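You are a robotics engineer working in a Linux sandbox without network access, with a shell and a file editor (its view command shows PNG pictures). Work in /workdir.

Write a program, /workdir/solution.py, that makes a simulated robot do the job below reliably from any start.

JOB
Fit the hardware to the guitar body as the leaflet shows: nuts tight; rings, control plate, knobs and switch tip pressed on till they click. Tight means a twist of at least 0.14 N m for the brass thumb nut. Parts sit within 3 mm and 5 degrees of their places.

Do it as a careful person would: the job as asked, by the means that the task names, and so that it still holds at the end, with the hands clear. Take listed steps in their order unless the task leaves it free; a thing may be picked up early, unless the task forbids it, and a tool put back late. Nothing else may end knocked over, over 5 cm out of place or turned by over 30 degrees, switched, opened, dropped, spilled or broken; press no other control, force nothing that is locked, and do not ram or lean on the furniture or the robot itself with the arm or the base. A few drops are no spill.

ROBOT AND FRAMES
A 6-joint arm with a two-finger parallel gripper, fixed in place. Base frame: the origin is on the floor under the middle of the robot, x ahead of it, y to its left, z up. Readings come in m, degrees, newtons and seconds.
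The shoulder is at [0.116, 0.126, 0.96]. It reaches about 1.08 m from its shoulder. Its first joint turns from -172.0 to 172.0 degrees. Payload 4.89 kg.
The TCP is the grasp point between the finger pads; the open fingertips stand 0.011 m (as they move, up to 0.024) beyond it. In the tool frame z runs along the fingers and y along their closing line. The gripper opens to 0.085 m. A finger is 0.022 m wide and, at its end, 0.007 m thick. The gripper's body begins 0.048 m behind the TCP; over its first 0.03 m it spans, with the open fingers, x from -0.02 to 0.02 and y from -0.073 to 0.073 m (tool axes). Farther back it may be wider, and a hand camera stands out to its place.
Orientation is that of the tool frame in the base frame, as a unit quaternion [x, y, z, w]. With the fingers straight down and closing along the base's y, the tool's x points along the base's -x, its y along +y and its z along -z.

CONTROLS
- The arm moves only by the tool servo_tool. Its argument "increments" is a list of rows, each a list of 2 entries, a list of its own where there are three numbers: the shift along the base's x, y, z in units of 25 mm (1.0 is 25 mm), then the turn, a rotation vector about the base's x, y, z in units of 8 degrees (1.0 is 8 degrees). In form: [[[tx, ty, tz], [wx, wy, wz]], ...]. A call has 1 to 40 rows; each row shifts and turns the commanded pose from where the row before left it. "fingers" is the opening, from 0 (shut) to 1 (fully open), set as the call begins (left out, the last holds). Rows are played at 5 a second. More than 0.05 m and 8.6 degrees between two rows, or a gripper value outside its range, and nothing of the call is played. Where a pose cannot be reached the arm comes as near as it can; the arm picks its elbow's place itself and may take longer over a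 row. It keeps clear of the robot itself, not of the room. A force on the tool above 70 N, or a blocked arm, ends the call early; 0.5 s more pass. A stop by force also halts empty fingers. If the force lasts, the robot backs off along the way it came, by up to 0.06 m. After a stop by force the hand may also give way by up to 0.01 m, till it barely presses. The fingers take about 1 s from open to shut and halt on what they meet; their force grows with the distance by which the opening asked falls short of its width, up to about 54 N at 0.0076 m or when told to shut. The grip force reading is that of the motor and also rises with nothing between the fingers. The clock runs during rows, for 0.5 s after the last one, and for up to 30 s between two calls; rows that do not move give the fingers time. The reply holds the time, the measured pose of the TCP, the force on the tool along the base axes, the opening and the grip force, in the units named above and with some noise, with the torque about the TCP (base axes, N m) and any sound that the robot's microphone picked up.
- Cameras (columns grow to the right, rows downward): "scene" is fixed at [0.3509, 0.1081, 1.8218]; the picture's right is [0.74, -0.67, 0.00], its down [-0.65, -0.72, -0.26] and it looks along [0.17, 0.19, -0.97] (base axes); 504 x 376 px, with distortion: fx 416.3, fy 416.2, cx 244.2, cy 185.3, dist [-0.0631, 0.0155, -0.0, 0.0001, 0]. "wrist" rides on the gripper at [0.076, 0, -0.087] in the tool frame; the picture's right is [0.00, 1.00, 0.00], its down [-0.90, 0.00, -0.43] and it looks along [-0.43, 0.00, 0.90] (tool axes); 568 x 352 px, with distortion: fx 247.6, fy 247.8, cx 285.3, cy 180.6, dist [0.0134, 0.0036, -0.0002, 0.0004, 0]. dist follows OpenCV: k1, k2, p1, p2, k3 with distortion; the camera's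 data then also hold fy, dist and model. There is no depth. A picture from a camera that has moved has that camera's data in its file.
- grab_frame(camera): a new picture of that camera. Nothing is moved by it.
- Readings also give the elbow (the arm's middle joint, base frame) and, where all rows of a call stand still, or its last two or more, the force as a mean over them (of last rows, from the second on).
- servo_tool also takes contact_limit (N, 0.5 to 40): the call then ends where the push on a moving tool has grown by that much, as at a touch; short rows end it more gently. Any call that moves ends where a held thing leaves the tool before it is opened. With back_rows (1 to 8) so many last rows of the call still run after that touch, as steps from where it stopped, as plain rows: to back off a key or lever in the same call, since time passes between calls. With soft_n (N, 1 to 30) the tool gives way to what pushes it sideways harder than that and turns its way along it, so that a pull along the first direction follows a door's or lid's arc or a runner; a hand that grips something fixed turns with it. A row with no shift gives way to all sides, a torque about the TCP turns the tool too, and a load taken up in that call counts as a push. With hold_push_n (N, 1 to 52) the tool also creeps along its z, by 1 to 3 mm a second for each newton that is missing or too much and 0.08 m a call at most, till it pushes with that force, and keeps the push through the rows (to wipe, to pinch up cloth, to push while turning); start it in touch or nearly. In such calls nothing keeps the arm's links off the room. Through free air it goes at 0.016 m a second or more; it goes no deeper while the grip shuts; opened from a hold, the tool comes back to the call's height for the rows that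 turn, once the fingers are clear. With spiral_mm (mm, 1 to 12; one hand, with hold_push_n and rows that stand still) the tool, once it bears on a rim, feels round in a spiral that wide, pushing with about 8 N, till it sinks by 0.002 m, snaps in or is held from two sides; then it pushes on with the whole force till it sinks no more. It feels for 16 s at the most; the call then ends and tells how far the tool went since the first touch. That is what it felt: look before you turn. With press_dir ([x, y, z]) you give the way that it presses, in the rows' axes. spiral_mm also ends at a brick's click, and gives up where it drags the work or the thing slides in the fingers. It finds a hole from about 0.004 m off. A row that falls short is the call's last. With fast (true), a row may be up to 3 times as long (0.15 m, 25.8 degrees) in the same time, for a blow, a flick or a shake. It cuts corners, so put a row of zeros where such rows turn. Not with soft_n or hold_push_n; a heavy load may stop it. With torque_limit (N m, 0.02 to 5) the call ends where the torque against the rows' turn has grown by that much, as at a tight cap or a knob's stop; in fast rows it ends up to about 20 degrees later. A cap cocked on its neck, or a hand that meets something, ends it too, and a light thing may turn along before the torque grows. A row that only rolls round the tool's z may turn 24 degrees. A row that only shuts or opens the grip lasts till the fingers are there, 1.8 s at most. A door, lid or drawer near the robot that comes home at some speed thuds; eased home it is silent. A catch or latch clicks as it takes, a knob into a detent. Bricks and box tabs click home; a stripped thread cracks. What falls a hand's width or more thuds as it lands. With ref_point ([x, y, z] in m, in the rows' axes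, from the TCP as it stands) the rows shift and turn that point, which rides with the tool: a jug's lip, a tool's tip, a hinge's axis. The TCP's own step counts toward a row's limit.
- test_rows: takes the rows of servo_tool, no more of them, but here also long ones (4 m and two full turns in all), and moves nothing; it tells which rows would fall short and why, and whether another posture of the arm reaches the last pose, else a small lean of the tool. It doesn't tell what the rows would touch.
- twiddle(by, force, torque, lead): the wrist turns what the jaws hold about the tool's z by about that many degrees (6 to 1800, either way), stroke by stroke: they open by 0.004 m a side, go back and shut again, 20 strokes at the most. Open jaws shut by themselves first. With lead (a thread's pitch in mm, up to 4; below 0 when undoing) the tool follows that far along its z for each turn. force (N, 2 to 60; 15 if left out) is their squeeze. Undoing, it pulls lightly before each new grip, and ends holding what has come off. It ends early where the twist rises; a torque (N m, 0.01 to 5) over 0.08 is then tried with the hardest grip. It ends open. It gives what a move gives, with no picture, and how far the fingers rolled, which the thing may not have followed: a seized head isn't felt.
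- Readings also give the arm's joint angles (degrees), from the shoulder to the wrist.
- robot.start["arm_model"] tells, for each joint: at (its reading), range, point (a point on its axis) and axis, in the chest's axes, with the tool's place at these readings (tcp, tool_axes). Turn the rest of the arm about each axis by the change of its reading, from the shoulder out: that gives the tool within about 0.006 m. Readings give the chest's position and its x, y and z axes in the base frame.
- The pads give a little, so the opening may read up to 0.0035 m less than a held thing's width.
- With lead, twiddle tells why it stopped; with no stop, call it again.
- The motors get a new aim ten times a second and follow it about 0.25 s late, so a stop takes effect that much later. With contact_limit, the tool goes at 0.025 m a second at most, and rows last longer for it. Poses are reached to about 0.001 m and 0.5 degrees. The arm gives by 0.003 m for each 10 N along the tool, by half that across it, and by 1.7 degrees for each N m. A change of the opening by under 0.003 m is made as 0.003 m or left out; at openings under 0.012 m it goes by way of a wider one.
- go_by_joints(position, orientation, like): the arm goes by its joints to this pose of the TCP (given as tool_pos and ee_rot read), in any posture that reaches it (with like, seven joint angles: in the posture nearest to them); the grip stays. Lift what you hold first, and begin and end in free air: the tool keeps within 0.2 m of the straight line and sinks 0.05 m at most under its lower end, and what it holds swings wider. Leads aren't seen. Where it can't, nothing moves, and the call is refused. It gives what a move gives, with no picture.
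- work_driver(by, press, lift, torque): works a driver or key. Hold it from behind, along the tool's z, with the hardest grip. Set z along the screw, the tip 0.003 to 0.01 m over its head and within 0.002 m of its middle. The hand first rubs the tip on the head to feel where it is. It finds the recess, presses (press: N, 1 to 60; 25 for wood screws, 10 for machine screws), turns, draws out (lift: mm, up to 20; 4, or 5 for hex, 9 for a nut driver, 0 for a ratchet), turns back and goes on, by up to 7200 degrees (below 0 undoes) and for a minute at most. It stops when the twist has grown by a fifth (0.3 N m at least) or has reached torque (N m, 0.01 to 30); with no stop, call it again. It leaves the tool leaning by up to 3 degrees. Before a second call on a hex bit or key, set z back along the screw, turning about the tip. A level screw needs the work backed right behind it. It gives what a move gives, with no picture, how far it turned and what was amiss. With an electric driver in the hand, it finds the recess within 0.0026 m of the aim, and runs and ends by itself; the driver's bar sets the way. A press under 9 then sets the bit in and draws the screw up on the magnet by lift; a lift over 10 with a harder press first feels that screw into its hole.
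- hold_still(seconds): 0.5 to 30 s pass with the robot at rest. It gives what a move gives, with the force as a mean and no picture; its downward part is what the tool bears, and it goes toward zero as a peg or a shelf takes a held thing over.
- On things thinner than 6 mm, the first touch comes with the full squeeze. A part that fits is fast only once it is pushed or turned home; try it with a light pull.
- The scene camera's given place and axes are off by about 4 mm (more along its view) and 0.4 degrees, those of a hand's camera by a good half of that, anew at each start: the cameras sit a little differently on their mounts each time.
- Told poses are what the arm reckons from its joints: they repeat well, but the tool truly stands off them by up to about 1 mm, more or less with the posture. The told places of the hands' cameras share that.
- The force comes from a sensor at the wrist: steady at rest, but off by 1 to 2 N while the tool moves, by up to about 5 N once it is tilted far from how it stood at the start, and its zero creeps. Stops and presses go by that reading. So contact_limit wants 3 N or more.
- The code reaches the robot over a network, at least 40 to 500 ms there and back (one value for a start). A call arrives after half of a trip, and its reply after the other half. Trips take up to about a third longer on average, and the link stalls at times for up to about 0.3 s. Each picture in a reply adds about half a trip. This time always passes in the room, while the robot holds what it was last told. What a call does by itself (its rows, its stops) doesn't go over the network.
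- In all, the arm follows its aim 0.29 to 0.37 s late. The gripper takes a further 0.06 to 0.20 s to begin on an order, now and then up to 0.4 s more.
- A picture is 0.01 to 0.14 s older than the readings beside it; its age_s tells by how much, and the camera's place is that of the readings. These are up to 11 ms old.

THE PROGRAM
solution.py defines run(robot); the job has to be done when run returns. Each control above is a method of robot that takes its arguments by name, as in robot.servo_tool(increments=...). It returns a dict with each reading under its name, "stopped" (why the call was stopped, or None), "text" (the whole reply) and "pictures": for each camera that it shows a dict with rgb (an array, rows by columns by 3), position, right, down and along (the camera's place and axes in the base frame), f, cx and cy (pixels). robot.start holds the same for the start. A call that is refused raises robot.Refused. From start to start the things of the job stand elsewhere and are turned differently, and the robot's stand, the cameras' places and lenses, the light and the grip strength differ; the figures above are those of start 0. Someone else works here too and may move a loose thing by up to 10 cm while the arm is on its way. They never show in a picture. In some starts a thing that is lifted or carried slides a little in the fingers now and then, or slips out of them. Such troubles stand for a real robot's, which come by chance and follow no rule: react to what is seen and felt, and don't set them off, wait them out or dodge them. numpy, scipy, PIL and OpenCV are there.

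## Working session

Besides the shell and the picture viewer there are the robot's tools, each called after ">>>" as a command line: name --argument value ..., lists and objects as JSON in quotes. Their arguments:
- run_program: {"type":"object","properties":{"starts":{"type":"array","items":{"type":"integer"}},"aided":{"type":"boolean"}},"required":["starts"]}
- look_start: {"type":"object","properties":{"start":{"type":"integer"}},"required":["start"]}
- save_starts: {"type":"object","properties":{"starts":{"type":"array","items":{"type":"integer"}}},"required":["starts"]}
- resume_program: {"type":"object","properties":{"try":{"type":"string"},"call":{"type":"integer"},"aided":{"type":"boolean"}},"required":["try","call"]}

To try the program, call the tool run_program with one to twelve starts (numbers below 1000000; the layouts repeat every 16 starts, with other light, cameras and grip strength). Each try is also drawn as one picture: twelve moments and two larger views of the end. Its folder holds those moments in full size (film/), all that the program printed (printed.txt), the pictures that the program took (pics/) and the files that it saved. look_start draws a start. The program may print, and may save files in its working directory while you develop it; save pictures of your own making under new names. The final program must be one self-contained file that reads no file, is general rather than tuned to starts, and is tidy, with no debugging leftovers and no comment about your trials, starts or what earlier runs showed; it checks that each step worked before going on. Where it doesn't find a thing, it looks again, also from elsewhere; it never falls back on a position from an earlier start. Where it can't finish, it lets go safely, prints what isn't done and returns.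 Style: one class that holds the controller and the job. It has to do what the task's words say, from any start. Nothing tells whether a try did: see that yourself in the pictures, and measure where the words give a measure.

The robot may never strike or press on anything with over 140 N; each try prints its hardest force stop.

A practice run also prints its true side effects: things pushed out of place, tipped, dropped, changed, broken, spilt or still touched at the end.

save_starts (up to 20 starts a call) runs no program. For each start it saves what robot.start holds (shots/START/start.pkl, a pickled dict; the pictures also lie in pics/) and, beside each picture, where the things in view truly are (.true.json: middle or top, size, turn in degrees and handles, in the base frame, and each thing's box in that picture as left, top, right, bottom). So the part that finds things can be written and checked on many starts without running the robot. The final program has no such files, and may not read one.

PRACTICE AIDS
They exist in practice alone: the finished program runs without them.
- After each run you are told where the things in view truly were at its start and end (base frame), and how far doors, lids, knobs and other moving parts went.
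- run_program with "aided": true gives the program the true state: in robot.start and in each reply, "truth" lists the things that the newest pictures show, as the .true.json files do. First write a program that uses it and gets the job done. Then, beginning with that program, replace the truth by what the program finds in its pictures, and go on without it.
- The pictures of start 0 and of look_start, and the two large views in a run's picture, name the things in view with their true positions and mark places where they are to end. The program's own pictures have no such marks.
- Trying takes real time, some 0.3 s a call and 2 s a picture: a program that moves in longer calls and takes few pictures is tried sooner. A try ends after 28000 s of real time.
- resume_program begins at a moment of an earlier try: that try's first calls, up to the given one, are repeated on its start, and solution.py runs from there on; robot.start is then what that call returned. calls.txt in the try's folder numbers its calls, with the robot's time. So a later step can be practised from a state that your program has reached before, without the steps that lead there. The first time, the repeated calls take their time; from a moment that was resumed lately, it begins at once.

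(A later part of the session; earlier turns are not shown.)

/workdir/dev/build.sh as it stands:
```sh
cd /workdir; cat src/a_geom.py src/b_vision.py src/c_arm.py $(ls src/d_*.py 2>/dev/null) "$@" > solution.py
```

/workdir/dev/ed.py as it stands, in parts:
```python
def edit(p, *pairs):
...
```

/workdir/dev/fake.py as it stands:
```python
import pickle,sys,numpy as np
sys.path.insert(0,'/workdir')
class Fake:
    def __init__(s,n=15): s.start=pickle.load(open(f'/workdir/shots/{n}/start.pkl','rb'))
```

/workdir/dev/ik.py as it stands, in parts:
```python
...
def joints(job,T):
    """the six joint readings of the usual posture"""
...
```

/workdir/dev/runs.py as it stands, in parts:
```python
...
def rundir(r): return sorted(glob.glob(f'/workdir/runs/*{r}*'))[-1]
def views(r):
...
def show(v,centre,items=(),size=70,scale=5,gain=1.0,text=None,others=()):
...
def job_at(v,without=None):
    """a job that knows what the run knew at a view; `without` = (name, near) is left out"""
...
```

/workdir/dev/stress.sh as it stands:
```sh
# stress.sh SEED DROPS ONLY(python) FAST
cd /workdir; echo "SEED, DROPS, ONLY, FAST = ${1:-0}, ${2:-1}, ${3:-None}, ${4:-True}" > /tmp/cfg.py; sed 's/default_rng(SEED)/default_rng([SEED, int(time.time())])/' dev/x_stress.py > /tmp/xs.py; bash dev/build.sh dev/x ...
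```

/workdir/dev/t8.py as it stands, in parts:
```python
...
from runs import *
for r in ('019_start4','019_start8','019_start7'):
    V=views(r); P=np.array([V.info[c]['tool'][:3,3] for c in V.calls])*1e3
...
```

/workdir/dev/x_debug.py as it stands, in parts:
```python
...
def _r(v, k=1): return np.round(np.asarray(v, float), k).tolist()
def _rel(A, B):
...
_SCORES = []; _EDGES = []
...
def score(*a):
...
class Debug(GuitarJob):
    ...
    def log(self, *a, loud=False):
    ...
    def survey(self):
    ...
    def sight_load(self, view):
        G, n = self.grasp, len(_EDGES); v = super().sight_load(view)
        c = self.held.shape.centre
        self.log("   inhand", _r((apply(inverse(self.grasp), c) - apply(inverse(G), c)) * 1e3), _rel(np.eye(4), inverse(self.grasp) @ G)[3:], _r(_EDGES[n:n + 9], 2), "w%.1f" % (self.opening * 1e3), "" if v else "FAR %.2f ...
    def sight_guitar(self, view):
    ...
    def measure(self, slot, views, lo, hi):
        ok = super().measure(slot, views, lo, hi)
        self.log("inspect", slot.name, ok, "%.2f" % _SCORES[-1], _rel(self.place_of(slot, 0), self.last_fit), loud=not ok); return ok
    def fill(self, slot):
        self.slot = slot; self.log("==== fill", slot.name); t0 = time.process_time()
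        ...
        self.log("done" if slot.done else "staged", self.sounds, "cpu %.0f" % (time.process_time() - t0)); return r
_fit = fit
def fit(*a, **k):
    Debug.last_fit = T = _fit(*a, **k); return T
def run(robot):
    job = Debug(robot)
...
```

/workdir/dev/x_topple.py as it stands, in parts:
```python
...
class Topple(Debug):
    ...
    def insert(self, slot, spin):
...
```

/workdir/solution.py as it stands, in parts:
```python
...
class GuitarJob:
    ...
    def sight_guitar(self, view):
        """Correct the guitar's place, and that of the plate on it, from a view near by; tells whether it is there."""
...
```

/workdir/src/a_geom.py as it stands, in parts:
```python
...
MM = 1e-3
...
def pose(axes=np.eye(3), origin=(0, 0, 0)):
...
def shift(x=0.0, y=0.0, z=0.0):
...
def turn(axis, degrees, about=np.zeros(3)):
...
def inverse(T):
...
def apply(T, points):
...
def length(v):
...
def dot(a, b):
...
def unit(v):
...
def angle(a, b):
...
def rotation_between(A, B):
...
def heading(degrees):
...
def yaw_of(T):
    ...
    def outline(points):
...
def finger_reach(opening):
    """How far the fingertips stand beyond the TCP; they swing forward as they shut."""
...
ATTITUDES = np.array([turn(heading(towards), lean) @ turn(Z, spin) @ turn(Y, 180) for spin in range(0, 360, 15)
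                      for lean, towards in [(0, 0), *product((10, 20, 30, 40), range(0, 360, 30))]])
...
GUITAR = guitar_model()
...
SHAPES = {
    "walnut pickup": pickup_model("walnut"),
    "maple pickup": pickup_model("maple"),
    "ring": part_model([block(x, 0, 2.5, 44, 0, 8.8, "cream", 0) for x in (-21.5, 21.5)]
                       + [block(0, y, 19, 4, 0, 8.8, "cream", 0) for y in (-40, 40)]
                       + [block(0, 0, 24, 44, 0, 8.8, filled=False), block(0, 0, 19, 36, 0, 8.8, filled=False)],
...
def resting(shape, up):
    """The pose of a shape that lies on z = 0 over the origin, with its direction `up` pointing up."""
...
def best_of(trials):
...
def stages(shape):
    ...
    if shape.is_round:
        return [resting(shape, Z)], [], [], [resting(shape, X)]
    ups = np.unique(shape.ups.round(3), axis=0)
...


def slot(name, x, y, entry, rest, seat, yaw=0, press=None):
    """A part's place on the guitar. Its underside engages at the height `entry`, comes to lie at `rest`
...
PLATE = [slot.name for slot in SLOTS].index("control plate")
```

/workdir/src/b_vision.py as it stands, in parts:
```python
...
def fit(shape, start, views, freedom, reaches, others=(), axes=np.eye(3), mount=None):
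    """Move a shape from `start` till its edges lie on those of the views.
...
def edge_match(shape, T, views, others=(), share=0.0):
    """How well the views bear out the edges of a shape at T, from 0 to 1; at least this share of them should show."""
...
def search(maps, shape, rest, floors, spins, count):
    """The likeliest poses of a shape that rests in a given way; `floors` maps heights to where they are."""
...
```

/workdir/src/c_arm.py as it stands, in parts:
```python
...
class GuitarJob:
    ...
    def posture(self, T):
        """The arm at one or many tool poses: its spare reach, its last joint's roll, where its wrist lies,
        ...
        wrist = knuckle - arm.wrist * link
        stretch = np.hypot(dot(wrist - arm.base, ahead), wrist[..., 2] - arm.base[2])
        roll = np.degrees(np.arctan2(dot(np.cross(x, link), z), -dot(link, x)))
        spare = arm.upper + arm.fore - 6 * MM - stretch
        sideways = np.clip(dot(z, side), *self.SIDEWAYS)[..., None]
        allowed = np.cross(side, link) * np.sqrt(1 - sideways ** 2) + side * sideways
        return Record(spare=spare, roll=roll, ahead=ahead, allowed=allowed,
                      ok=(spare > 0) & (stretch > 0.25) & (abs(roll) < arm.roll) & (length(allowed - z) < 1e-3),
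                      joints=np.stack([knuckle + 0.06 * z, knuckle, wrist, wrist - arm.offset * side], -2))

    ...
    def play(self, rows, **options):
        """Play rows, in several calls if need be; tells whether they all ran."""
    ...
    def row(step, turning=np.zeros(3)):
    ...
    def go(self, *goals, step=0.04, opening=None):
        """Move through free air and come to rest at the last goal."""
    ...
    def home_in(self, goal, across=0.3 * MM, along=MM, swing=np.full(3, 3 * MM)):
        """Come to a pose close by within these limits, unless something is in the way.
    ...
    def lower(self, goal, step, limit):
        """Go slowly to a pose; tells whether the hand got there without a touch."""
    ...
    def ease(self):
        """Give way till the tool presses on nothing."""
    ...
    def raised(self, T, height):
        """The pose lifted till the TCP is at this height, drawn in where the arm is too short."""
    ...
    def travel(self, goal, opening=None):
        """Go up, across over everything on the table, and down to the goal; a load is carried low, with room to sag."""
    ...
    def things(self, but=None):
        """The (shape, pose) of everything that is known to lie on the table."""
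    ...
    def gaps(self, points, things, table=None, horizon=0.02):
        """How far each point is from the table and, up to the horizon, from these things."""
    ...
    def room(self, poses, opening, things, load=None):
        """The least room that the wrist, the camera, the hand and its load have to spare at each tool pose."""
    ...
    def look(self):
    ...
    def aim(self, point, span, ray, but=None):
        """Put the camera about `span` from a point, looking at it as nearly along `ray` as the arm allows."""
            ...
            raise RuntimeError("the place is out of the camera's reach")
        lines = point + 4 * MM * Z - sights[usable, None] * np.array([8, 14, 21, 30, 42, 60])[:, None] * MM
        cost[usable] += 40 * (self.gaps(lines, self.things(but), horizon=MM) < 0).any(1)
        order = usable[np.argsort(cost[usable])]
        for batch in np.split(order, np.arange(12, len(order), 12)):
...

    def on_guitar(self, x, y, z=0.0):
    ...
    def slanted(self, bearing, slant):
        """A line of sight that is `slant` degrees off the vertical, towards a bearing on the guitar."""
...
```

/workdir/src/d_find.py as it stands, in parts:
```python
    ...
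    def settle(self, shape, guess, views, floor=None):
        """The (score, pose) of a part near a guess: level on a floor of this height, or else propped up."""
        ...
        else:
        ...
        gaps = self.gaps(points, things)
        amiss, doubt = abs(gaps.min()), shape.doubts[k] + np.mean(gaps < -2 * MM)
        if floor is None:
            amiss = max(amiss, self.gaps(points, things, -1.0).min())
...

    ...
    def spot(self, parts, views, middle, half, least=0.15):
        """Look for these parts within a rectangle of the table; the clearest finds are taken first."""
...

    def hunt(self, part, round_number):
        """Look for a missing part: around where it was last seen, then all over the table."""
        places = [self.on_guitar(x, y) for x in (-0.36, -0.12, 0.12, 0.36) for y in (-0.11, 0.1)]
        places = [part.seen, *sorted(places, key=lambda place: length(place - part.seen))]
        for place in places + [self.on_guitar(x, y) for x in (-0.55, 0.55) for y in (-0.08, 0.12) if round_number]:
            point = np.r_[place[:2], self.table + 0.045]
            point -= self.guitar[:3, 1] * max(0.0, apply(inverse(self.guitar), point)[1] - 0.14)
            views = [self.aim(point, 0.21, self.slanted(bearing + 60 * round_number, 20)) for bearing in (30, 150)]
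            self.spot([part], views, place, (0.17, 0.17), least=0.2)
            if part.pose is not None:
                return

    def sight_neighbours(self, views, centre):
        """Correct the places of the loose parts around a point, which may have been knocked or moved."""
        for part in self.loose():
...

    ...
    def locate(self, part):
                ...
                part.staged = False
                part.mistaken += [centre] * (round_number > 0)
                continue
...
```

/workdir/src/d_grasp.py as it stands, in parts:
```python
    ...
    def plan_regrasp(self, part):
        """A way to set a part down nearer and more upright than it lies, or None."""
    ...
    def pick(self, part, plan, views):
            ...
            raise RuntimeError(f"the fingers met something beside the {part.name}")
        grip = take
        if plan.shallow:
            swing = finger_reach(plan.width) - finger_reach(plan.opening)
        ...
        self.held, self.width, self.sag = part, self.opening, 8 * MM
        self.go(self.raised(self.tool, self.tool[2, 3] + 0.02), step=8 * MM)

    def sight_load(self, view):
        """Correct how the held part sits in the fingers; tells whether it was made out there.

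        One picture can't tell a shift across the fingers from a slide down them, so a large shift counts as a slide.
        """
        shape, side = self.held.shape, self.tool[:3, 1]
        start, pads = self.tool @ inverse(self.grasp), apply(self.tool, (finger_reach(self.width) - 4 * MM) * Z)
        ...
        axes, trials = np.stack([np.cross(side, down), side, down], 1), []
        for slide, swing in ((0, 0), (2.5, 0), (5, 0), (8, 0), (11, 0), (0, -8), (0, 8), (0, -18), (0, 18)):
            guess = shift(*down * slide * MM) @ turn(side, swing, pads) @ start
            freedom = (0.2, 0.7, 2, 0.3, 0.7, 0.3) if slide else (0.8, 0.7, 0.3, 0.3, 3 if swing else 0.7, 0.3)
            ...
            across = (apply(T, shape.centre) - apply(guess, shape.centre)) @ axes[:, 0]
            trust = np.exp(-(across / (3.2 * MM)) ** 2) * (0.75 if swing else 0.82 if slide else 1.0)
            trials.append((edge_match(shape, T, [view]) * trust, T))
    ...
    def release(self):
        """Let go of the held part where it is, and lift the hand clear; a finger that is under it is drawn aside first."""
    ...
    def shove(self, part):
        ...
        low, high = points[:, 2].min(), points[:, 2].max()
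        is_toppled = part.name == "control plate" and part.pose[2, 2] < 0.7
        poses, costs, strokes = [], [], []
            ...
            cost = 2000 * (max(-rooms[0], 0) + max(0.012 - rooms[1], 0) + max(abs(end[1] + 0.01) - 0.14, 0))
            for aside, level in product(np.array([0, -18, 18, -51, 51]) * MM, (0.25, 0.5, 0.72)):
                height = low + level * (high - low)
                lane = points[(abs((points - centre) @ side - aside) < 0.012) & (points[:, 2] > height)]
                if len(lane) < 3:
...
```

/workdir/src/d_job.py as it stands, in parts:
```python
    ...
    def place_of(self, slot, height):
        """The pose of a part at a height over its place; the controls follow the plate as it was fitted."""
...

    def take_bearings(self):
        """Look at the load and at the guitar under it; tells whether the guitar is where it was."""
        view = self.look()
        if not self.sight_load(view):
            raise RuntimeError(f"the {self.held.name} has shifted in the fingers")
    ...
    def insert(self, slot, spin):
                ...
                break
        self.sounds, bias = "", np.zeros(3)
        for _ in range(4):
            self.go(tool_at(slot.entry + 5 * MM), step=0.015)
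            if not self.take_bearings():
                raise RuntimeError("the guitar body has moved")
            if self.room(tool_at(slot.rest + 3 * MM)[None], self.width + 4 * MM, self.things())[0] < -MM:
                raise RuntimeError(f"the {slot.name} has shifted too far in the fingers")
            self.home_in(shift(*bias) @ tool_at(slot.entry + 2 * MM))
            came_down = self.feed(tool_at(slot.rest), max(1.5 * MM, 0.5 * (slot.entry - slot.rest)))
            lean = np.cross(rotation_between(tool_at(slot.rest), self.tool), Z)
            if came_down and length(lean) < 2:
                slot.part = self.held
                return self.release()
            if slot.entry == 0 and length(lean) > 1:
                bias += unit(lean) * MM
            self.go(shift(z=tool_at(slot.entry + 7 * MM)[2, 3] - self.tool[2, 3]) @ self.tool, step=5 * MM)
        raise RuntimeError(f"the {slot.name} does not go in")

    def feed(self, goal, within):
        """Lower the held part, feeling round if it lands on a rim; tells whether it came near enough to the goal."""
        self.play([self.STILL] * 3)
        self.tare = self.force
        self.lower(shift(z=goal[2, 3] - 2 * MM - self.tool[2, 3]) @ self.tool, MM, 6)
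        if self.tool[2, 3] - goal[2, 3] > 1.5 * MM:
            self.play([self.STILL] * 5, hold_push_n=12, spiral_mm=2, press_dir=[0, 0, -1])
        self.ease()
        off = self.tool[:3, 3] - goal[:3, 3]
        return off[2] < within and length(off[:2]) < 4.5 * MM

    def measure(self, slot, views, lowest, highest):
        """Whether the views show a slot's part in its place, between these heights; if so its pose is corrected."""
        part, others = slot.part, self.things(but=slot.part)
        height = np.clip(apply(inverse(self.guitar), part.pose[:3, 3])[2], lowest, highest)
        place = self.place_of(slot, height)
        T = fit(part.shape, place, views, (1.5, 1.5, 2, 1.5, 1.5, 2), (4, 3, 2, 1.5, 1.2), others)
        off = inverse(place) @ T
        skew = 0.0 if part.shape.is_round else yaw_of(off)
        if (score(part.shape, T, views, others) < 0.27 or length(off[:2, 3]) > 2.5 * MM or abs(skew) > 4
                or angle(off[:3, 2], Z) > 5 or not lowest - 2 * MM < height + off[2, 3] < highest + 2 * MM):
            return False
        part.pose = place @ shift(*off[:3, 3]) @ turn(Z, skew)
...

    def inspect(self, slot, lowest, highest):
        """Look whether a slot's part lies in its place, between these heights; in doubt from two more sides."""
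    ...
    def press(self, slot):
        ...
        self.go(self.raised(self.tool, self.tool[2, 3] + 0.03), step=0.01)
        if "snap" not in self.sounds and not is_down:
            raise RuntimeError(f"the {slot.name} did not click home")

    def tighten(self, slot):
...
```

View /workdir/dev/a.png

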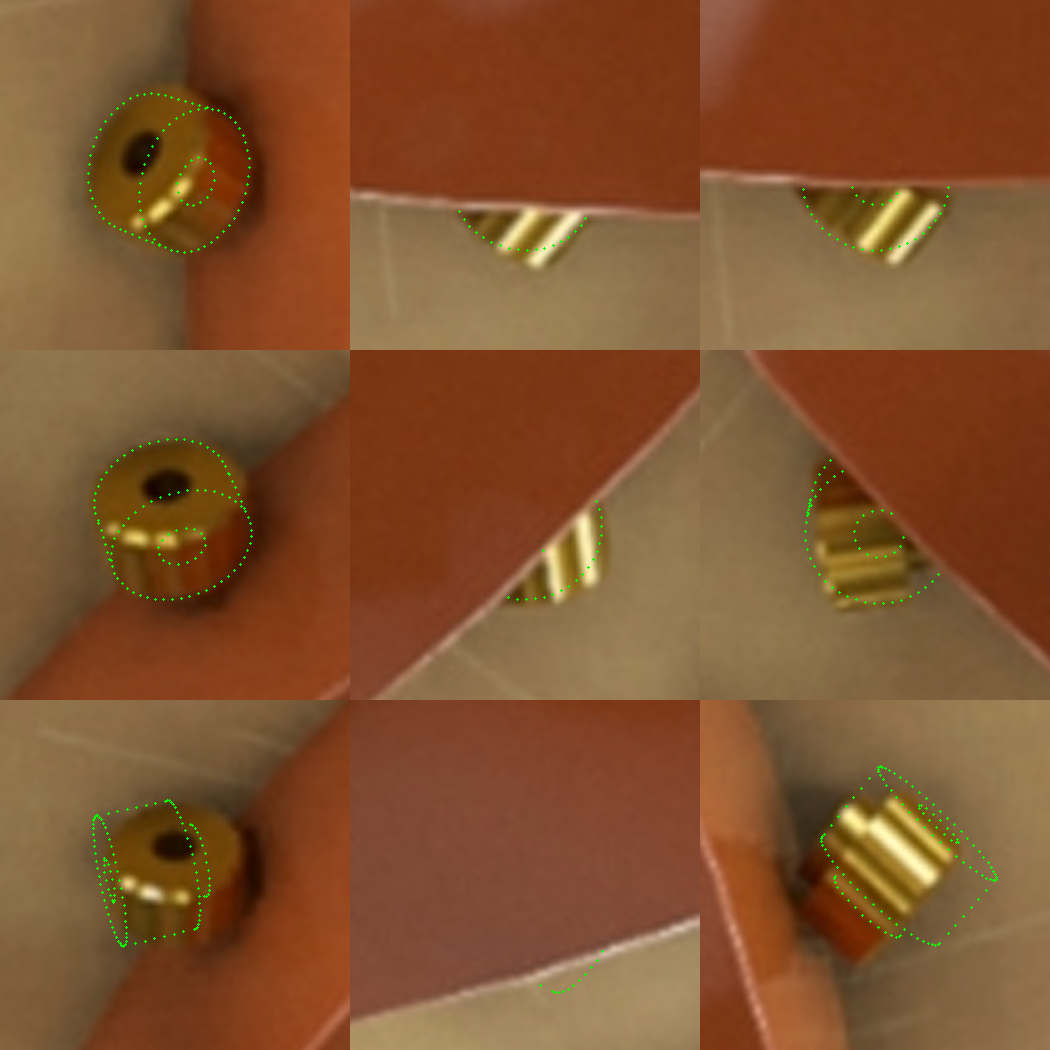

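```bash
cd /workdir && cat > dev/t9.py <<'E'
import sys; sys.path.insert(0,'/workdir/dev')
from runs import *
import time
V=views('030_start11'); vs=[V[k] for k in (479,481,483,485,487,489)]; c=np.array([0.598,0.611,0.749])
job=job_at(vs[-1],('nut',c)); S=SHAPES['nut']
tr=[job.settle(S,shift(*c)@turn(Z,a)@turn(Y,90)@shift(*-S.centre),vs,0.0) for a in range(0,360,20)]
v,T=best_of(tr); B=inverse(job.guitar)@T
print(v,apply(B,S.centre),B[:3,2],GUITAR.outline(apply(B,S.skin)).min(), 'guitar yaw',yaw_of(job.guitar), 'reach',length(c[:2]-job.arm.base[:2]))
part=[p for p in job.parts if p.name=='nut' and p.pose is None][0]
for a in range(0,360,30):
  for gap in (0.5,):
    P=turn(Z,a,apply(T,S.centre))@T
    P=shift(*job.guitar[:3,0]*(GUITAR.outline(apply(inverse(job.guitar)@P,S.skin)).min()-gap*MM))@P
    part.pose=P; part.seen=apply(P,S.centre); t=time.time()
    pl=job.plan_regrasp(part)
    print(a,(job.guitar[:3,:3].T@P[:3,2]).round(1),None if pl is None else ('%.0f'%pl.cost,pl.width,round(angle(pl.take[:3,2],-Z)),pl.target[2,:3].round(1)),'%.1fs'%(time.time()-t))
E
python3 dev/t9.py; python3 - <<'E'
import glob,re
out=[]
for f in sorted(glob.glob('/workdir/runs/02[3679]*/log.txt')+glob.glob('/workdir/runs/030*/log.txt')+glob.glob('/workdir/runs/028*/log.txt')):
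    last=None; hunting=False
    for l in open(f):
        if 'HUNT' in l: hunting=True
        m=re.search(r"cand ([a-z ]+) \['(\S+) ",l)
        if m and hunting: last=(m[1],float(m[2]))
        m=re.search(r'close ([a-z ]+) (\S+) ',l)
        if m and hunting and last: out.append((last[1],float(m[2]),last[0][:6])); hunting=False; last=None
print(sorted(out))
E
```

```text
0.29831067227734726 [-0.17393587  0.04935817 -0.03082113] [-5.78458604e-01  8.15711638e-01  4.08178402e-04] -0.0008124534 guitar yaw -45.05686068629237 reach 0.8140377202562544
0 [-0.6  0.8  0. ] None 3.0s
30 [-0.9  0.4 -0. ] ('60', np.float64(0.019100000000000002), 15, array([0., 0., 1.])) 0.5s
60 [-1.  -0.1 -0. ] ('72', np.float64(0.019100000000000002), 15, array([0., 0., 1.])) 0.8s
90 [-0.8 -0.6 -0. ] None 4.1s
120 [-0.4 -0.9 -0. ] None 3.8s
150 [ 0.1 -1.  -0. ] None 4.8s
180 [ 0.6 -0.8 -0. ] None 3.9s
210 [ 0.9 -0.4  0. ] ('19', np.float64(0.019100000000000002), 5, array([1., 0., 0.])) 2.3s
240 [1.  0.1 0. ] ('69', np.float64(0.019100000000000002), 25, array([1., 0., 0.])) 4.6s
270 [0.8 0.6 0. ] None 4.4s
300 [0.4 0.9 0. ] None 3.6s
330 [-0.1  1.   0. ] None 3.7s
[(0.07, 0.68, 'nut'), (0.18, 0.73, 'bridge'), (0.2, 0.1, 'knob'), (0.21, 0.2, 'nut'), (0.21, 0.36, 'knob'), (0.23, 0.57, 'bridge'), (0.24, 0.07, 'nut'), (0.24, 0.08, 'knob'), (0.24, 0.27, 'nut'), (0.27, 0.08, 'nut'), (0.31, 0.06, 'nut'), (0.31, 0.49, 'knob'), (0.33, 0.41, 'contro'), (0.38, 0.35, 'nut'), (0.39, 0.46, 'maple '), (0.41, 0.16, 'knob'), (0.49, 0.46, 'bridge'), (0.5, 0.65, 'bridge'), (0.52, 0.35, 'knob'), (0.52, 0.39, 'nut'), (0.52, 0.39, 'nut'), (0.55, 0.46, 'maple '), (0.55, 0.6, 'maple '), (0.57, 0.53, 'walnut'), (0.57, 0.6, 'switch'), (0.57, 0.62, 'nut'), (0.58, 0.32, 'contro'), (0.59, 0.64, 'maple '), (0.61, 0.6, 'bridge'),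 (0.63, 0.58, 'walnut'), (0.63, 0.63, 'bridge'), (0.63, 0.65, 'tailpi'), (0.63, 0.67, 'walnut'), (0.63, 0.75, 'contro'), (0.64, 0.59, 'bridge'), (0.64, 0.59, 'contro'), (0.66, 0.48, 'switch'), (0.67, 0.53, 'nut'), (0.67, 0.6, 'walnut'), (0.67, 0.62, 'contro'), (0.67, 0.62, 'nut'), (0.67, 0.63, 'tailpi'), (0.69, 0.5, 'nut'), (0.69, 0.62, 'knob'), (0.7, 0.73, 'walnut'), (0.71, 0.82, 'knob'), (0.72, 0.64, 'nut'), (0.72, 0.66, 'tailpi'), (0.72, 0.7, 'walnut'), (0.72, 0.73, 'tailpi'), (0.73, 0.73, 'contro'), (0.75, 0.7, 'contro'), (0.75, 0.7, 'walnut'), (0.75, 0.81, 'contro'), (0.76, 0.63, 'walnut'), (0.77, 0.68, 'walnut'), (0.79, 0.75, 'contro'), (0.79, 0.76, 'contro'), (0.82, 0.75, 'ring'), (0.96, 0.94, 'ring'), (0.97, 0.97, 'ring')]
```

```bash
cd /workdir && cat > dev/t9.py <<'E'
import sys; sys.path.insert(0,'/workdir/dev')
from runs import *
import re
for run,calls in (('030_start9',(549,551,568,598,600,613,622)),('026_start15',(402,404,415)),('026_start14',(385,387)),('023_start12',(328,330)),('029_start8',(156,158))):
  V=views(run)
  for c in calls:
    v=V[c]; name,start=v.e['held']; shape=SHAPES[name]; tool=v.e['tool']; side=tool[:3,1]; pads=apply(tool,(finger_reach(0.03)-4*MM)*Z)
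    down=unit(side*side[2]-Z); axes=np.stack([np.cross(side,down),side,down],1); out=[]
    for swing in (-8,-4,0,4,8):
        T=fit(shape,turn(side,swing,pads)@start,[v],(0.8,0.7,0.3,0.3,3,0.3),(4,3,2,1.5,1.2),axes=axes)
        out.append('%.2f p%.1f x%.1f'%(edge_match(shape,T,[v]),rotation_between(start,T)@side,(T[:3,3]-start[:3,3])@axes[:,0]*1e3))
    print(run,c,out)
E
python3 dev/t9.py
```

```text
030_start9 549 ['0.54 p-3.9 x-1.7', '0.66 p-2.0 x-1.1', '0.71 p-0.8 x-0.6', '0.59 p1.1 x-0.3', '0.49 p3.5 x0.0']
030_start9 551 ['0.56 p-3.2 x-1.1', '0.66 p-1.5 x-0.5', '0.71 p-0.1 x0.0', '0.64 p1.5 x0.4', '0.49 p3.7 x0.7']
030_start9 568 ['0.43 p-2.1 x-1.2', '0.56 p-0.0 x-0.6', '0.72 p1.5 x0.2', '0.72 p2.8 x0.5', '0.59 p4.3 x0.7']
030_start9 598 ['0.36 p-6.8 x-1.9', '0.59 p-1.3 x-1.5', '0.65 p-0.9 x-2.0', '0.64 p-0.5 x-2.0', '0.57 p1.2 x-1.4']
030_start9 600 ['0.61 p-2.6 x-1.1', '0.67 p-0.1 x-0.1', '0.67 p-0.1 x-0.1', '0.66 p-0.0 x-0.2', '0.65 p0.3 x-0.2']
030_start9 613 ['0.49 p1.3 x0.5', '0.64 p1.9 x-0.2', '0.69 p3.6 x0.6', '0.69 p3.5 x0.5', '0.69 p3.8 x0.1']
030_start9 622 ['0.46 p-0.2 x-0.8', '0.61 p3.1 x0.7', '0.69 p4.7 x1.4', '0.69 p4.6 x1.2', '0.69 p4.6 x1.1']
026_start15 402 ['0.65 p-4.4 x-0.0', '0.65 p-4.3 x-0.0', '0.68 p-0.1 x1.6', '0.62 p0.5 x1.2', '0.55 p1.8 x0.2']
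026_start15 404 ['0.63 p-1.7 x-0.5', '0.68 p-0.0 x0.1', '0.67 p0.1 x0.2', '0.67 p0.4 x0.3', '0.62 p2.2 x0.9']
026_start15 415 ['0.68 p-2.8 x-0.9', '0.68 p-2.7 x-0.8', '0.69 p-2.6 x-0.8', '0.61 p2.2 x1.0', '0.60 p2.5 x1.0']
026_start14 385 ['0.67 p-1.1 x0.5', '0.70 p-0.4 x-0.3', '0.69 p-0.2 x-0.3', '0.68 p0.6 x-0.6', '0.60 p1.9 x-0.4']
026_start14 387 ['0.62 p-2.0 x-0.6', '0.72 p0.2 x0.2', '0.72 p0.3 x0.1', '0.72 p0.9 x-0.6', '0.71 p1.0 x-0.6']
023_start12 328 ['0.49 p-9.5 x-2.2', '0.63 p-4.6 x-0.6', '0.71 p-0.1 x1.0', '0.71 p-0.1 x1.0', '0.60 p0.8 x0.3']
023_start12 330 ['0.67 p-1.7 x-0.6', '0.71 p-0.2 x0.0', '0.71 p-0.1 x0.1', '0.71 p-0.0 x0.1', '0.71 p0.1 x0.1']
029_start8 156 ['0.56 p-1.2 x0.9', '0.62 p0.0 x1.3', '0.62 p1.0 x0.6', '0.61 p1.0 x0.6', '0.59 p1.9 x-0.0']
029_start8 158 ['0.66 p-0.8 x0.7', '0.66 p-0.6 x0.7', '0.66 p-0.5 x0.7', '0.65 p0.3 x-0.0', '0.65 p0.4 x-0.0']
```

```bash
cd /workdir && cat > /tmp/e.py <<'E'
import sys; sys.path.insert(0,'/workdir/dev')
from ed import edit
edit('src/a_geom.py',("return [resting(shape, Z)], [], [], [resting(shape, X)]","return [resting(shape, Z)], [], [], [resting(shape, -X)]"))
edit('src/c_arm.py',
("""        stretch = np.hypot(dot(wrist - arm.base, ahead), wrist[..., 2] - arm.base[2])
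""","""        stretch = np.hypot(dot(wrist - arm.base, ahead), wrist[..., 2] - arm.base[2])
        elbow = np.arccos(np.clip((stretch ** 2 + arm.fore ** 2 - arm.upper ** 2) / (2 * stretch * arm.fore), -1, 1))
        bend = angle(wrist - arm.base, Z) + np.degrees(elbow + np.arctan2(link[..., 2], dot(link, ahead)))
"""),
("""        return Record(spare=spare, roll=roll, ahead=ahead, allowed=allowed,
                      ok=(spare > 0) & (stretch > 0.25) & (abs(roll) < arm.roll) & (length(allowed - z) < 1e-3),
""","""        ok = (spare > 0) & (stretch > 0.25) & (abs(roll) < arm.roll) & (length(allowed - z) < 1e-3)
        return Record(spare=spare, roll=roll, ahead=ahead, allowed=allowed, ok=ok & (bend > 35) & (bend < 250),
"""),
("""        lines = point + 4 * MM * Z - sights[usable, None] * np.array([8, 14, 21, 30, 42, 60])[:, None] * MM
        cost[usable] += 40 * (self.gaps(lines, self.things(but), horizon=MM) < 0).any(1)
""","""        lines = point + 4 * MM * Z - sights[usable, None] * np.array([14, 21, 30, 42, 60])[:, None] * MM
        cost[usable] += 6000 * np.clip(9 * MM - self.gaps(lines, self.things(but), horizon=9 * MM).min(1), 0, 0.016)
"""))
edit('src/d_find.py',
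("""        amiss, doubt = abs(gaps.min()), shape.doubts[k] + np.mean(gaps < -2 * MM)
""","""        is_astray = (abs(apply(inverse(self.guitar), centre)[:2]) > (0.6, 0.24)).any()
        amiss, doubt = abs(gaps.min()), shape.doubts[k] + np.mean(gaps < -2 * MM) + 0.15 * is_astray
"""),
(("    def hunt(self","    def sight_neighbours"),'''    def hunt(self, part, round_number):
        """Look for a missing part: around where it was last seen, then all over the table, always facing the guitar."""
        places = [self.on_guitar(x, y) for x in (-0.4, -0.2, 0, 0.2, 0.4) for y in (-0.11, 0.1)]
        places = [part.seen, *sorted(places, key=lambda place: length(place - part.seen))]
        for place in places + [self.on_guitar(x, y) for x in (-0.6, 0.6) for y in (-0.08, 0.12) if round_number]:
            x, y, _ = apply(inverse(self.guitar), place)
            inward = np.degrees(np.arctan2(-y, -x)) + (0, 35, -35)[round_number]
            views = [self.aim(self.on_guitar(x, min(y, 0.14), 0.015), 0.2, self.slanted(inward + side, 22))
                     for side in (-55, 55)]
            self.spot([part], views, place, (0.17, 0.17), least=0.2)
            if part.pose is not None:
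                return

'''),
("part.mistaken += [centre] * (round_number > 0)","part.mistaken += [centre] * (hunts > 0)"))
edit('src/d_grasp.py',
("""        self.go(self.raised(self.tool, self.tool[2, 3] + 0.02), step=8 * MM)

    def sight_load(self, view):
""","""        self.go(self.raised(self.tool, self.tool[2, 3] + 6 * MM), step=3 * MM)
        if self.force[2] < weight - 7:
            self.go(grip, step=3 * MM)
            self.release()
            raise RuntimeError(f"the {part.name} is stuck")
        self.go(self.raised(self.tool, self.tool[2, 3] + 0.014), step=8 * MM)

    def sight_load(self, view, touched=False):
"""),
("        grip = take\n","        grip, weight = take, self.tare[2]\n"),
("""        One picture can't tell a shift across the fingers from a slide down them, so a large shift counts as a slide.
""","""        One picture can't tell a shift across the fingers from a slide down them, so a large shift counts as a slide.
        A long part that has touched something may well have swung round in them.
"""),
("""        for slide, swing in ((0, 0), (2.5, 0), (5, 0), (8, 0), (11, 0), (0, -8), (0, 8), (0, -18), (0, 18)):
""","""        swung = 1.0 if touched and not shape.is_round else 0.75
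        for slide, swing in [*product((0, 2.5, 5, 8, 11), [0]), *product([0], (-4, 4, -9, 9, -18, 18))]:
"""),
("(0.75 if swing else 0.82 if slide else 1.0)","(swung if swing else 0.82 if slide else 1.0)"),
("np.array([0, -18, 18, -51, 51])","np.array([0, -6, 6, -18, 18, -51, 51])"),
("- aside) < 0.012)","- aside) < 8 * MM)"))
edit('src/d_job.py',
("def take_bearings(self):","def take_bearings(self, touched=False):"),
("if not self.sight_load(view):","if not self.sight_load(view, touched):"),
(("        self.sounds, bias = \"\"","    def inspect"),'''        self.sounds, bias = "", np.zeros(3)
        for goes in range(6):
            self.go(tool_at(slot.entry + 5 * MM), step=0.015)
            if not self.take_bearings(goes > 0):
                raise RuntimeError("the guitar body has moved")
            if self.room(tool_at(slot.rest + 3 * MM)[None], self.width + 4 * MM, self.things())[0] < -MM:
                raise RuntimeError(f"the {slot.name} has shifted too far in the fingers")
            self.home_in(shift(*bias) @ tool_at(slot.entry + 2 * MM))
            if not self.feed(tool_at(slot.rest)[2, 3]) and slot is self.slots[PLATE]:
                self.sight_load(self.look(), touched=True)
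            off = self.tool[:3, 3] - tool_at(slot.rest)[:3, 3]
            lean = np.cross(rotation_between(tool_at(slot.rest), self.tool), Z)
            if off[2] < max(1.5 * MM, (slot.entry - slot.rest) / 2) and length(off[:2]) < 4.5 * MM and length(lean) < 2.5:
                slot.part = self.held
                return self.release()
            if slot.entry == 0 and length(lean) > 1.5:
                bias += unit(lean) * MM
            self.go(shift(z=slot.entry - slot.rest + 7 * MM - off[2]) @ self.tool, step=5 * MM)
        raise RuntimeError(f"the {slot.name} does not go in")

    def feed(self, height):
        """Lower the held part till the TCP is at this height, feeling round on a rim; tells whether it went freely."""
        self.play([self.STILL] * 3)
        self.tare = self.force
        freely = self.lower(shift(z=height - 2 * MM - self.tool[2, 3]) @ self.tool, MM, 6)
        if self.tool[2, 3] - height > 1.5 * MM:
            self.play([self.STILL] * 5, hold_push_n=12, spiral_mm=2, press_dir=[0, 0, -1])
        self.ease()
        return freely

    def measure(self, slot, views, lowest, highest):
        """Whether the views show a slot's part in its place, between these heights; if so its pose is corrected."""
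        part, others = slot.part, self.things(but=slot.part)
        shape, place = part.shape, self.place_of(slot, lowest)
        starts = [shift(z=rise) @ place for rise in np.linspace(0, highest - lowest, int((highest - lowest) / 0.003) + 1)]
        starts += [shift(z=5 * MM) @ place @ turn(X, tilt) for tilt in (-6, 6) if not shape.is_round]
        trials = [fit(shape, start, views, (1.5, 1.5, 2, 1.5, 1.5, 2), (4, 3, 2, 1.5, 1.2), others) for start in starts]
        value, T = best_of((score(shape, T, views, others), T) for T in trials)
        off = inverse(place) @ T
        skew = 0.0 if shape.is_round else yaw_of(off)
        if (value < 0.32 or length(off[:2, 3]) > 2.5 * MM or abs(skew) > 4 or angle(off[:3, 2], Z) > 4.5
                or not -2 * MM < off[2, 3] < highest - lowest + 2 * MM):
            return False
        part.pose = place @ shift(*off[:3, 3]) @ turn(Z, skew)
        return True

'''),
('''        if "snap" not in self.sounds and not is_down:
''','''        if "snap" not in self.sounds and not is_down:
            slot.part = None
'''))
edit('dev/x_debug.py',
("def sight_load(self, view):","def sight_load(self, view, touched=False):"),
("super().sight_load(view)","super().sight_load(view, touched)"),("_EDGES[n:n + 9]","_EDGES[n:n + 11]"),
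('''        ok = super().measure(slot, views, lo, hi)
        self.log("inspect", slot.name, ok, "%.2f" % _SCORES[-1], _rel(self.place_of(slot, 0), self.last_fit), loud=not ok); return ok
''','''        ok = super().measure(slot, views, lo, hi)
        self.log("inspect", slot.name, ok, "%.2f" % _BEST[0][0], _rel(self.place_of(slot, 0), _BEST[0][1]), loud=not ok); return ok
'''),
('''_fit = fit
def fit(*a, **k):
    Debug.last_fit = T = _fit(*a, **k); return T
''','''_BEST = [None]; _best_of = best_of
def best_of(t):
    _BEST[0] = _best_of(t); return _BEST[0]
'''))
E
python3 /tmp/e.py && bash dev/build.sh && cat > dev/t9.py <<'E'
import sys; sys.path.insert(0,'/workdir/dev')
from runs import *
from ik import joints
import time,re,glob
# bend formula against the ik
V=views('030_start9'); job=job_at(V[639])
P=np.array([V.info[c]['tool'] for c in V.calls]); J=joints(job,P); print('bend range',J[:,3].min(),J[:,3].max(),'ok',job.posture(P).ok.mean())
P=ATTITUDES.copy(); P=np.array([turn(heading(h),l)@turn(Y,180) for h in range(0,360,20) for l in range(0,80,10)]*3); P[:,:3,3]=np.repeat([[.4,.1,.8],[.6,.3,.8],[.85,-.1,.8]],len(P)//3,0)
J=joints(job,P); ok=job.posture(P).ok; print(J[ok,3].min(),J[ok,3].max(),J[:,3].min(),J[:,3].max())
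# measure replay
for run in ['030_start9','030_start5','026_start15','026_start14','029_start8','019_start4']:
    V=views(run)
    for l in open(rundir(run)+'/log.txt'):
        m=re.search(r'\[(\d+).*inspect (.*) (True|False) (\S+) (\[.*\])',l)
        if not m: continue
        c=int(m[1])
        if c not in V.info or 'inspect' not in V.info[c]['why']: continue
        vs=[V[c-2],V[c]]; job=job_at(vs[-1])
        cands=[(length(p.pose[:2,3]-job.place_of(s,0)[:2,3]),k,j) for k,s in enumerate(job.slots) for j,p in enumerate(job.parts) if s.name==p.name==m[2] and p.pose is not None]
        aimed=vs[-1].pose[:3,3]+vs[-1].pose[:3,2]*0.16
        cands=[x for x in cands if x[0]<0.012]
        if not cands: continue
        _,k,j=max(cands,key=lambda x:x[1]); slot=job.slots[k]; slot.part=job.parts[j]
        hi=max(slot.rest,(slot.rest+slot.entry)/2*(slot.press is not None))
        ok=job.measure(slot,vs,slot.seat,hi)
        if str(ok)!=m[3] or m[2]=='control plate': print(run,c,m[2],m[3],m[4],m[5],'->',ok,(apply(inverse(job.place_of(slot,0)),slot.part.pose[:3,3])*1e3).round(1))
E
python3 dev/t9.py
```

```text
bend range 54.91926496706594 150.82523696995267 ok 0.9937106918238994
37.1011061994851 251.2580460522076 -31.06665501313943 308.5694376213593
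030_start9 578 control plate False 0.65 [0.1, 2.2, -3.9, 6.0, -1.4, 0.4] -> False [ 0.4 -1.2 -4.3]
030_start9 582 control plate False 0.75 [-0.6, 1.6, -5.1, 6.7, 0.0, -0.2] -> False [ 0.4 -1.2 -4.3]
030_start9 639 control plate True 0.28 [-1.5, 1.3, -7.0, 2.7, 0.3, 2.5] -> False [ 1.9  3.6 -6.6]
030_start9 661 control plate True 0.29 [-1.2, 1.9, -6.5, 3.2, 0.3, 2.4] -> False [-1.5  1.3 -7. ]
030_start9 686 control plate True 0.30 [-1.2, 1.8, -6.6, 2.8, 0.2, 2.6] -> False [-1.2  1.9 -6.5]
030_start9 710 control plate True 0.28 [-0.8, 1.4, -7.0, 2.7, 0.1, 2.8] -> False [-1.2  1.8 -6.6]
030_start9 732 control plate True 0.29 [-1.2, 1.3, -6.8, 2.8, -0.0, 2.5] -> False [-0.8  1.4 -7. ]
030_start9 754 control plate True 0.30 [-0.6, 1.4, -6.0, 3.2, -0.0, 2.2] -> False [-1.2  1.3 -6.8]
030_start9 775 control plate True 0.29 [-2.0, 0.8, -7.0, 2.6, 0.8, 2.6] -> False [-0.6  1.4 -6. ]
030_start5 608 control plate False 0.10 [-0.1, 0.2, -6.1, 0.2, 0.4, 0.5] -> False [ 0.7 -0.4 -6.7]
030_start5 612 control plate True 0.37 [-0.6, -0.5, -8.4, 1.4, -0.5, 1.5] -> True [-1.8 -0.3 -3.9]
026_start15 372 nut True 0.52 [-0.7, -0.9, 19.3, 0.2, -1.5, 0.0] -> False [-2.6 -1.6 20. ]
026_start15 428 control plate True 0.75 [-0.1, 1.0, -9.7, 0.2, -0.5, 0.1] -> True [-0.2  1.4 -9.8]
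026_start14 403 control plate True 0.73 [0.2, 0.1, -9.7, 0.2, -1.0, -0.1] -> True [-0.1  0.4 -9.7]
029_start8 178 control plate True 0.65 [0.2, -0.4, -9.2, -0.2, -1.0, 0.1] -> True [-0.1 -0.1 -9.2]
019_start4 95 maple pickup True 0.62 [0.4, 0.3, -11.7, 0.0, -0.7, -1.3] -> False [ -1.1  -2.2 -12.6]
019_start4 408 control plate False 0.66 [0.7, 3.5, -3.8, 5.7, -1.5, 0.9] -> False [ 1.6  1.5 -3.1]
019_start4 412 control plate False 0.73 [0.1, 4.1, -3.8, 5.8, 0.1, 0.4] -> False [ 1.6  1.5 -3.1]
```

```bash
cd /workdir && awk -F'[][ ]' '$2>=596 && $2<=640' runs/030_start5/log.txt | cut -c1-170 | head -24; cat > dev/t9.py <<'E'
import sys; sys.path.insert(0,'/workdir/dev')
from runs import *
import solution
ims=[]
for run,c,name in (('030_start5',608,'control plate'),('030_start5',612,'control plate'),('026_start15',372,'nut'),('019_start4',95,'maple pickup')):
    V=views(run); vs=[V[c-2],V[c]]; job=job_at(vs[-1]); job.sight_guitar(vs[-1])
    _,k,j=max([x for x in [(length(p.pose[:2,3]-job.place_of(s,0)[:2,3]),k,j) for k,s in enumerate(job.slots) for j,p in enumerate(job.parts) if s.name==p.name==name and p.pose is not None] if x[0]<0.012],key=lambda x:x[1])
    slot=job.slots[k]; slot.part=job.parts[j]; hi=max(slot.rest,(slot.rest+slot.entry)/2*(slot.press is not None))
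    b=solution.best_of; keep=[]
    def bo(t):
        t=list(t); keep.extend(t); return b(t)
    solution.best_of=bo; ok=job.measure(slot,vs,slot.seat,hi); solution.best_of=b
    print(run,c,ok)
    for v,T in keep:
        D=inverse(job.place_of(slot,0))@T; print('   %.2f'%v,(D[:3,3]*1e3).round(1),rotation_between(np.eye(4),D).round(1))
    if 'plate' in name: ims.append(np.hstack([show(v,apply(b(keep)[1],slot.part.shape.centre),[(slot.part.shape,b(keep)[1])],size=190,scale=3) for v in vs]))
cv2.imwrite('dev/a.png',np.vstack(ims))
E
python3 dev/t9.py
```

```text
[596 t1380]    inhand [-0.2, -0.0, 0.0] [-0.0, -0.0, 0.0] [0.65, 0.65, 0.64, 0.45, 0.35, 0.47, 0.46, 0.4, 0.29] w30.0 
[596 t1380]    guitar [0.4, 0.2, 0.0, 0.0, 0.0, -0.0] [0.67]
[600 t1387]    lower [0.6, 0.1, 1.5, 0.3, -0.0] -> [0.4, 0.1, -0.9, 0.3, -0.0] touch F [-0.3, 0.0, 0.7]
[601 t1394]    reply stopped in row 5: it sank and bears again, or is held from two sides; the commanded pose is now the measured o {'the tool went since the first touch'
[601 t1394]    push {'hold_push_n': 12, 'spiral_mm': 2, 'press_dir': [0, 0, -1]} [0.8, -0.4, -6.6, -0.1, -0.0] F [0.4, 1.2, 7.3]
[608 t1408]    guitar [-0.1, 0.4, 0.0, -0.0, 0.0, 0.2] [0.59]
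[608 t1408] inspect control plate False 0.10 [-0.1, 0.2, -6.1, 0.2, 0.4, 0.5]
[612 t1420]    guitar [0.2, -0.2, 0.0, 0.0, 0.0, 0.2] [0.71]
[612 t1420] inspect control plate True 0.37 [-0.6, -0.5, -8.4, 1.4, -0.5, 1.5]
[617 t1429]    lower [-66.4, -95.6, 49.8] -> [-66.7, -95.6, 46.6] touch F [0.7, 0.4, 1.2]
[618 t1432]    push {'hold_push_n': 25} [-66.8, -94.6, 27.3] F [-2.1, -1.9, 15.6]
[620 t1436]    reply None {'heard': 'snap'} tcp [-67.1, -94.6, 26.2] w15.1 F [-5.6, -2.8, 38.1]
[620 t1436]    push {'hold_push_n': 40} [-67.1, -94.6, 26.2] F [-6.8, -4.4, 39.0]
[625 t1442]    reply stopped in row 3: the held thing left the tool; the commanded pose is now the measured one {} tcp [-67.4, -95.9, 26.9] w17.3 F [2.0, 1.9, 2.0]
[626 t1444] done snap cpu 20
[626 t1444] ==== fill switch tip
[632 t1463]    close switch tip 0.61 [0.236, 0.715, 0.746] t90 3
[632 t1463] pick switch [0.236, 0.715, 0.746] t90 c45 w12+6 tilt 16/5 tip [-0.1, 0.0, 11.2] shallow
[637 t1486]    lower [-409.9, -77.7, 19.4] -> [-409.8, -76.3, -8.7] free F [0.2, -0.7, 0.5]
[638 t1488]    lower [-409.8, -76.3, -8.7] -> [-409.3, -77.6, -12.3] free F [0.2, -0.3, 2.7]
030_start5 608 False
   0.09 [  0.9   0.  -11. ] [ 0.2  0.7 -0.1]
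   0.10 [-0.2  0.2 -6.2] [0.4 0.7 0.5]
   0.10 [ 0.8 -0.6 -3.8] [-0.5  0.5  1. ]
   0.08 [ 0.1 -1.3 -7.4] [-5.5 -0.6  1.2]
   0.09 [-0.   1.  -7.6] [ 6.3 -0.5 -0.4]
030_start5 612 False
   0.36 [ -1.4  -0.5 -12.2] [1.4 0.6 0.3]
   0.40 [-1.9 -0.5 -8.4] [ 1.4  0.7 -0. ]
   0.35 [-0.5 -0.6 -5.4] [ 1.2 -0.6  2. ]
   0.32 [-0.1 -2.1 -7.6] [-5.5 -0.4  1.9]
   0.41 [-2.1  0.5 -7.1] [5.5 0.4 0.1]
026_start15 372 True
   0.52 [-0.8 -0.8 19.1] [ 0.2 -1.5 -0. ]
   0.53 [-0.7 -0.9 19.3] [ 0.1 -1.5  0. ]
019_start4 95 True
   0.61 [  0.4   0.3 -11.8] [ 0.1 -0.6 -1.3]
   0.61 [  0.1   0.  -11.4] [-0.3 -0.4 -1.5]
   0.13 [-0.  -0.9 -6. ] [ 0.1 -0.1 -1.1]
   0.14 [ 0.1  0.8 -5.9] [-0.5 -0.4 -1. ]
   0.08 [-0.1 -0.2 -1.5] [-0.3  1.  -1. ]
   0.27 [-0.  -1.9 -8.9] [-6.4 -0.2 -1.3]
   0.42 [ -0.8  -0.9 -10.5] [5.  0.7 0.6]
```

View /workdir/dev/a.png

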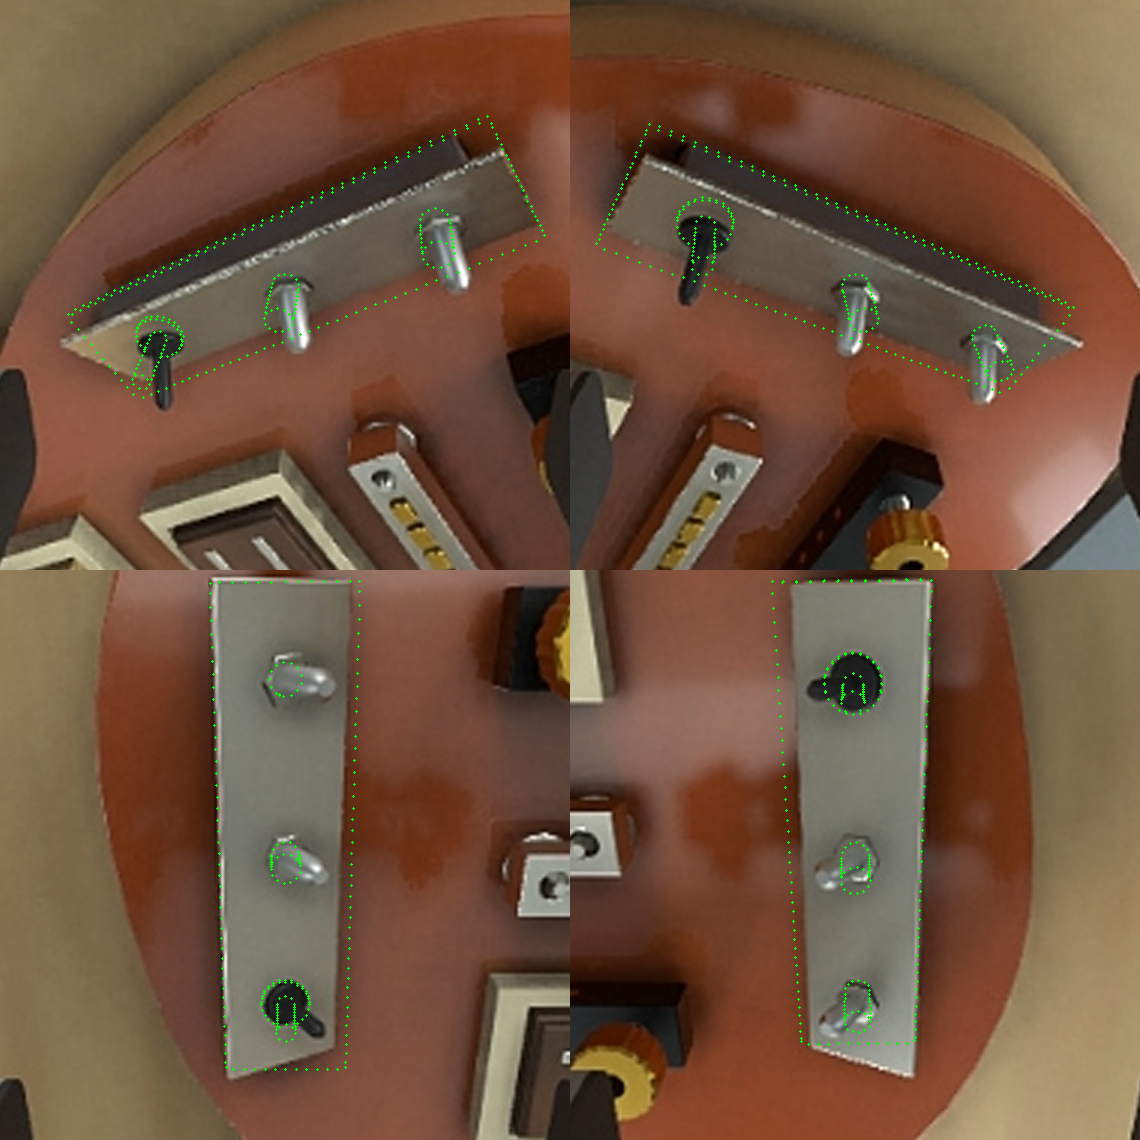

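```bash
cd /workdir && cat > dev/x_probe.py <<'E'


class Probe(Debug):
    def insert(self, slot, spin):
        def tool_at(height): return self.place_of(slot, height) @ spin @ self.grasp
        self.travel(tool_at(0.026)); self.take_bearings()
        A = slot.pose[:3, :3]
        for dx, dy in ((0,0),(1.6,0),(-1.6,0),(0,1.6),(0,-1.6),(1.6,1.6),(-1.6,1.6),(1.6,-1.6),(.8,0),(-.8,0),(0,.8),(0,-.8),(0,0)):
            self.go(tool_at(5 * MM), step=0.015); self.take_bearings(True)
            F = self.guitar[:3, :3] @ A
            self.home_in(shift(*F @ [dx * MM, dy * MM, 0]) @ tool_at(2 * MM))
            self.play([self.STILL] * 3); self.tare = self.force; m0 = np.array(self.reply["moment"])
            free = self.lower(shift(z=tool_at(-4 * MM)[2, 3] - self.tool[2, 3]) @ self.tool, 0.6 * MM, 3)
            out = [dx, dy, "free" if free else "touch", self.off()[:3]]
            if not free:
                self.play([self.row(3 * MM * Z), self.STILL, self.row(-2 * MM * Z), self.row(-MM * Z), self.row(-MM * Z)] + [self.STILL] * 4)
                f, m = (self.force - self.tare), np.array(self.reply["moment"]) - m0
                r = np.cross(f, m) / (f @ f); r = r + f / f[2] * (tool_at(0)[2, 3] * 0 + self.guitar[2, 3] - self.tool[2, 3] - r[2])
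                p = apply(inverse(self.place_of(slot, 0)), self.tool[:3, 3] + r)
                out += ["z", self.off()[2], "F", _r(f @ F), "M", _r(m @ F, 3), "at", _r(p * 1e3, 0)]
            self.log("PROBE", *out, loud=True)
            self.go(shift(z=tool_at(7 * MM)[2, 3] - self.tool[2, 3]) @ self.tool, step=5 * MM)
        print([k for k in self.reply], self.reply["text"][:600])
        raise SystemExit
    def do(self):
        self.survey(); self.slot = self.slots[PLATE]
        try:
            for _ in range(3): self.attempt(self.bring, self.slot) is None and self.recover()
        except SystemExit: pass
Debug = Probe
E
bash dev/build.sh dev/x_debug.py dev/x_probe.py && python3 -c "import solution"
```

```text
(no output)
```

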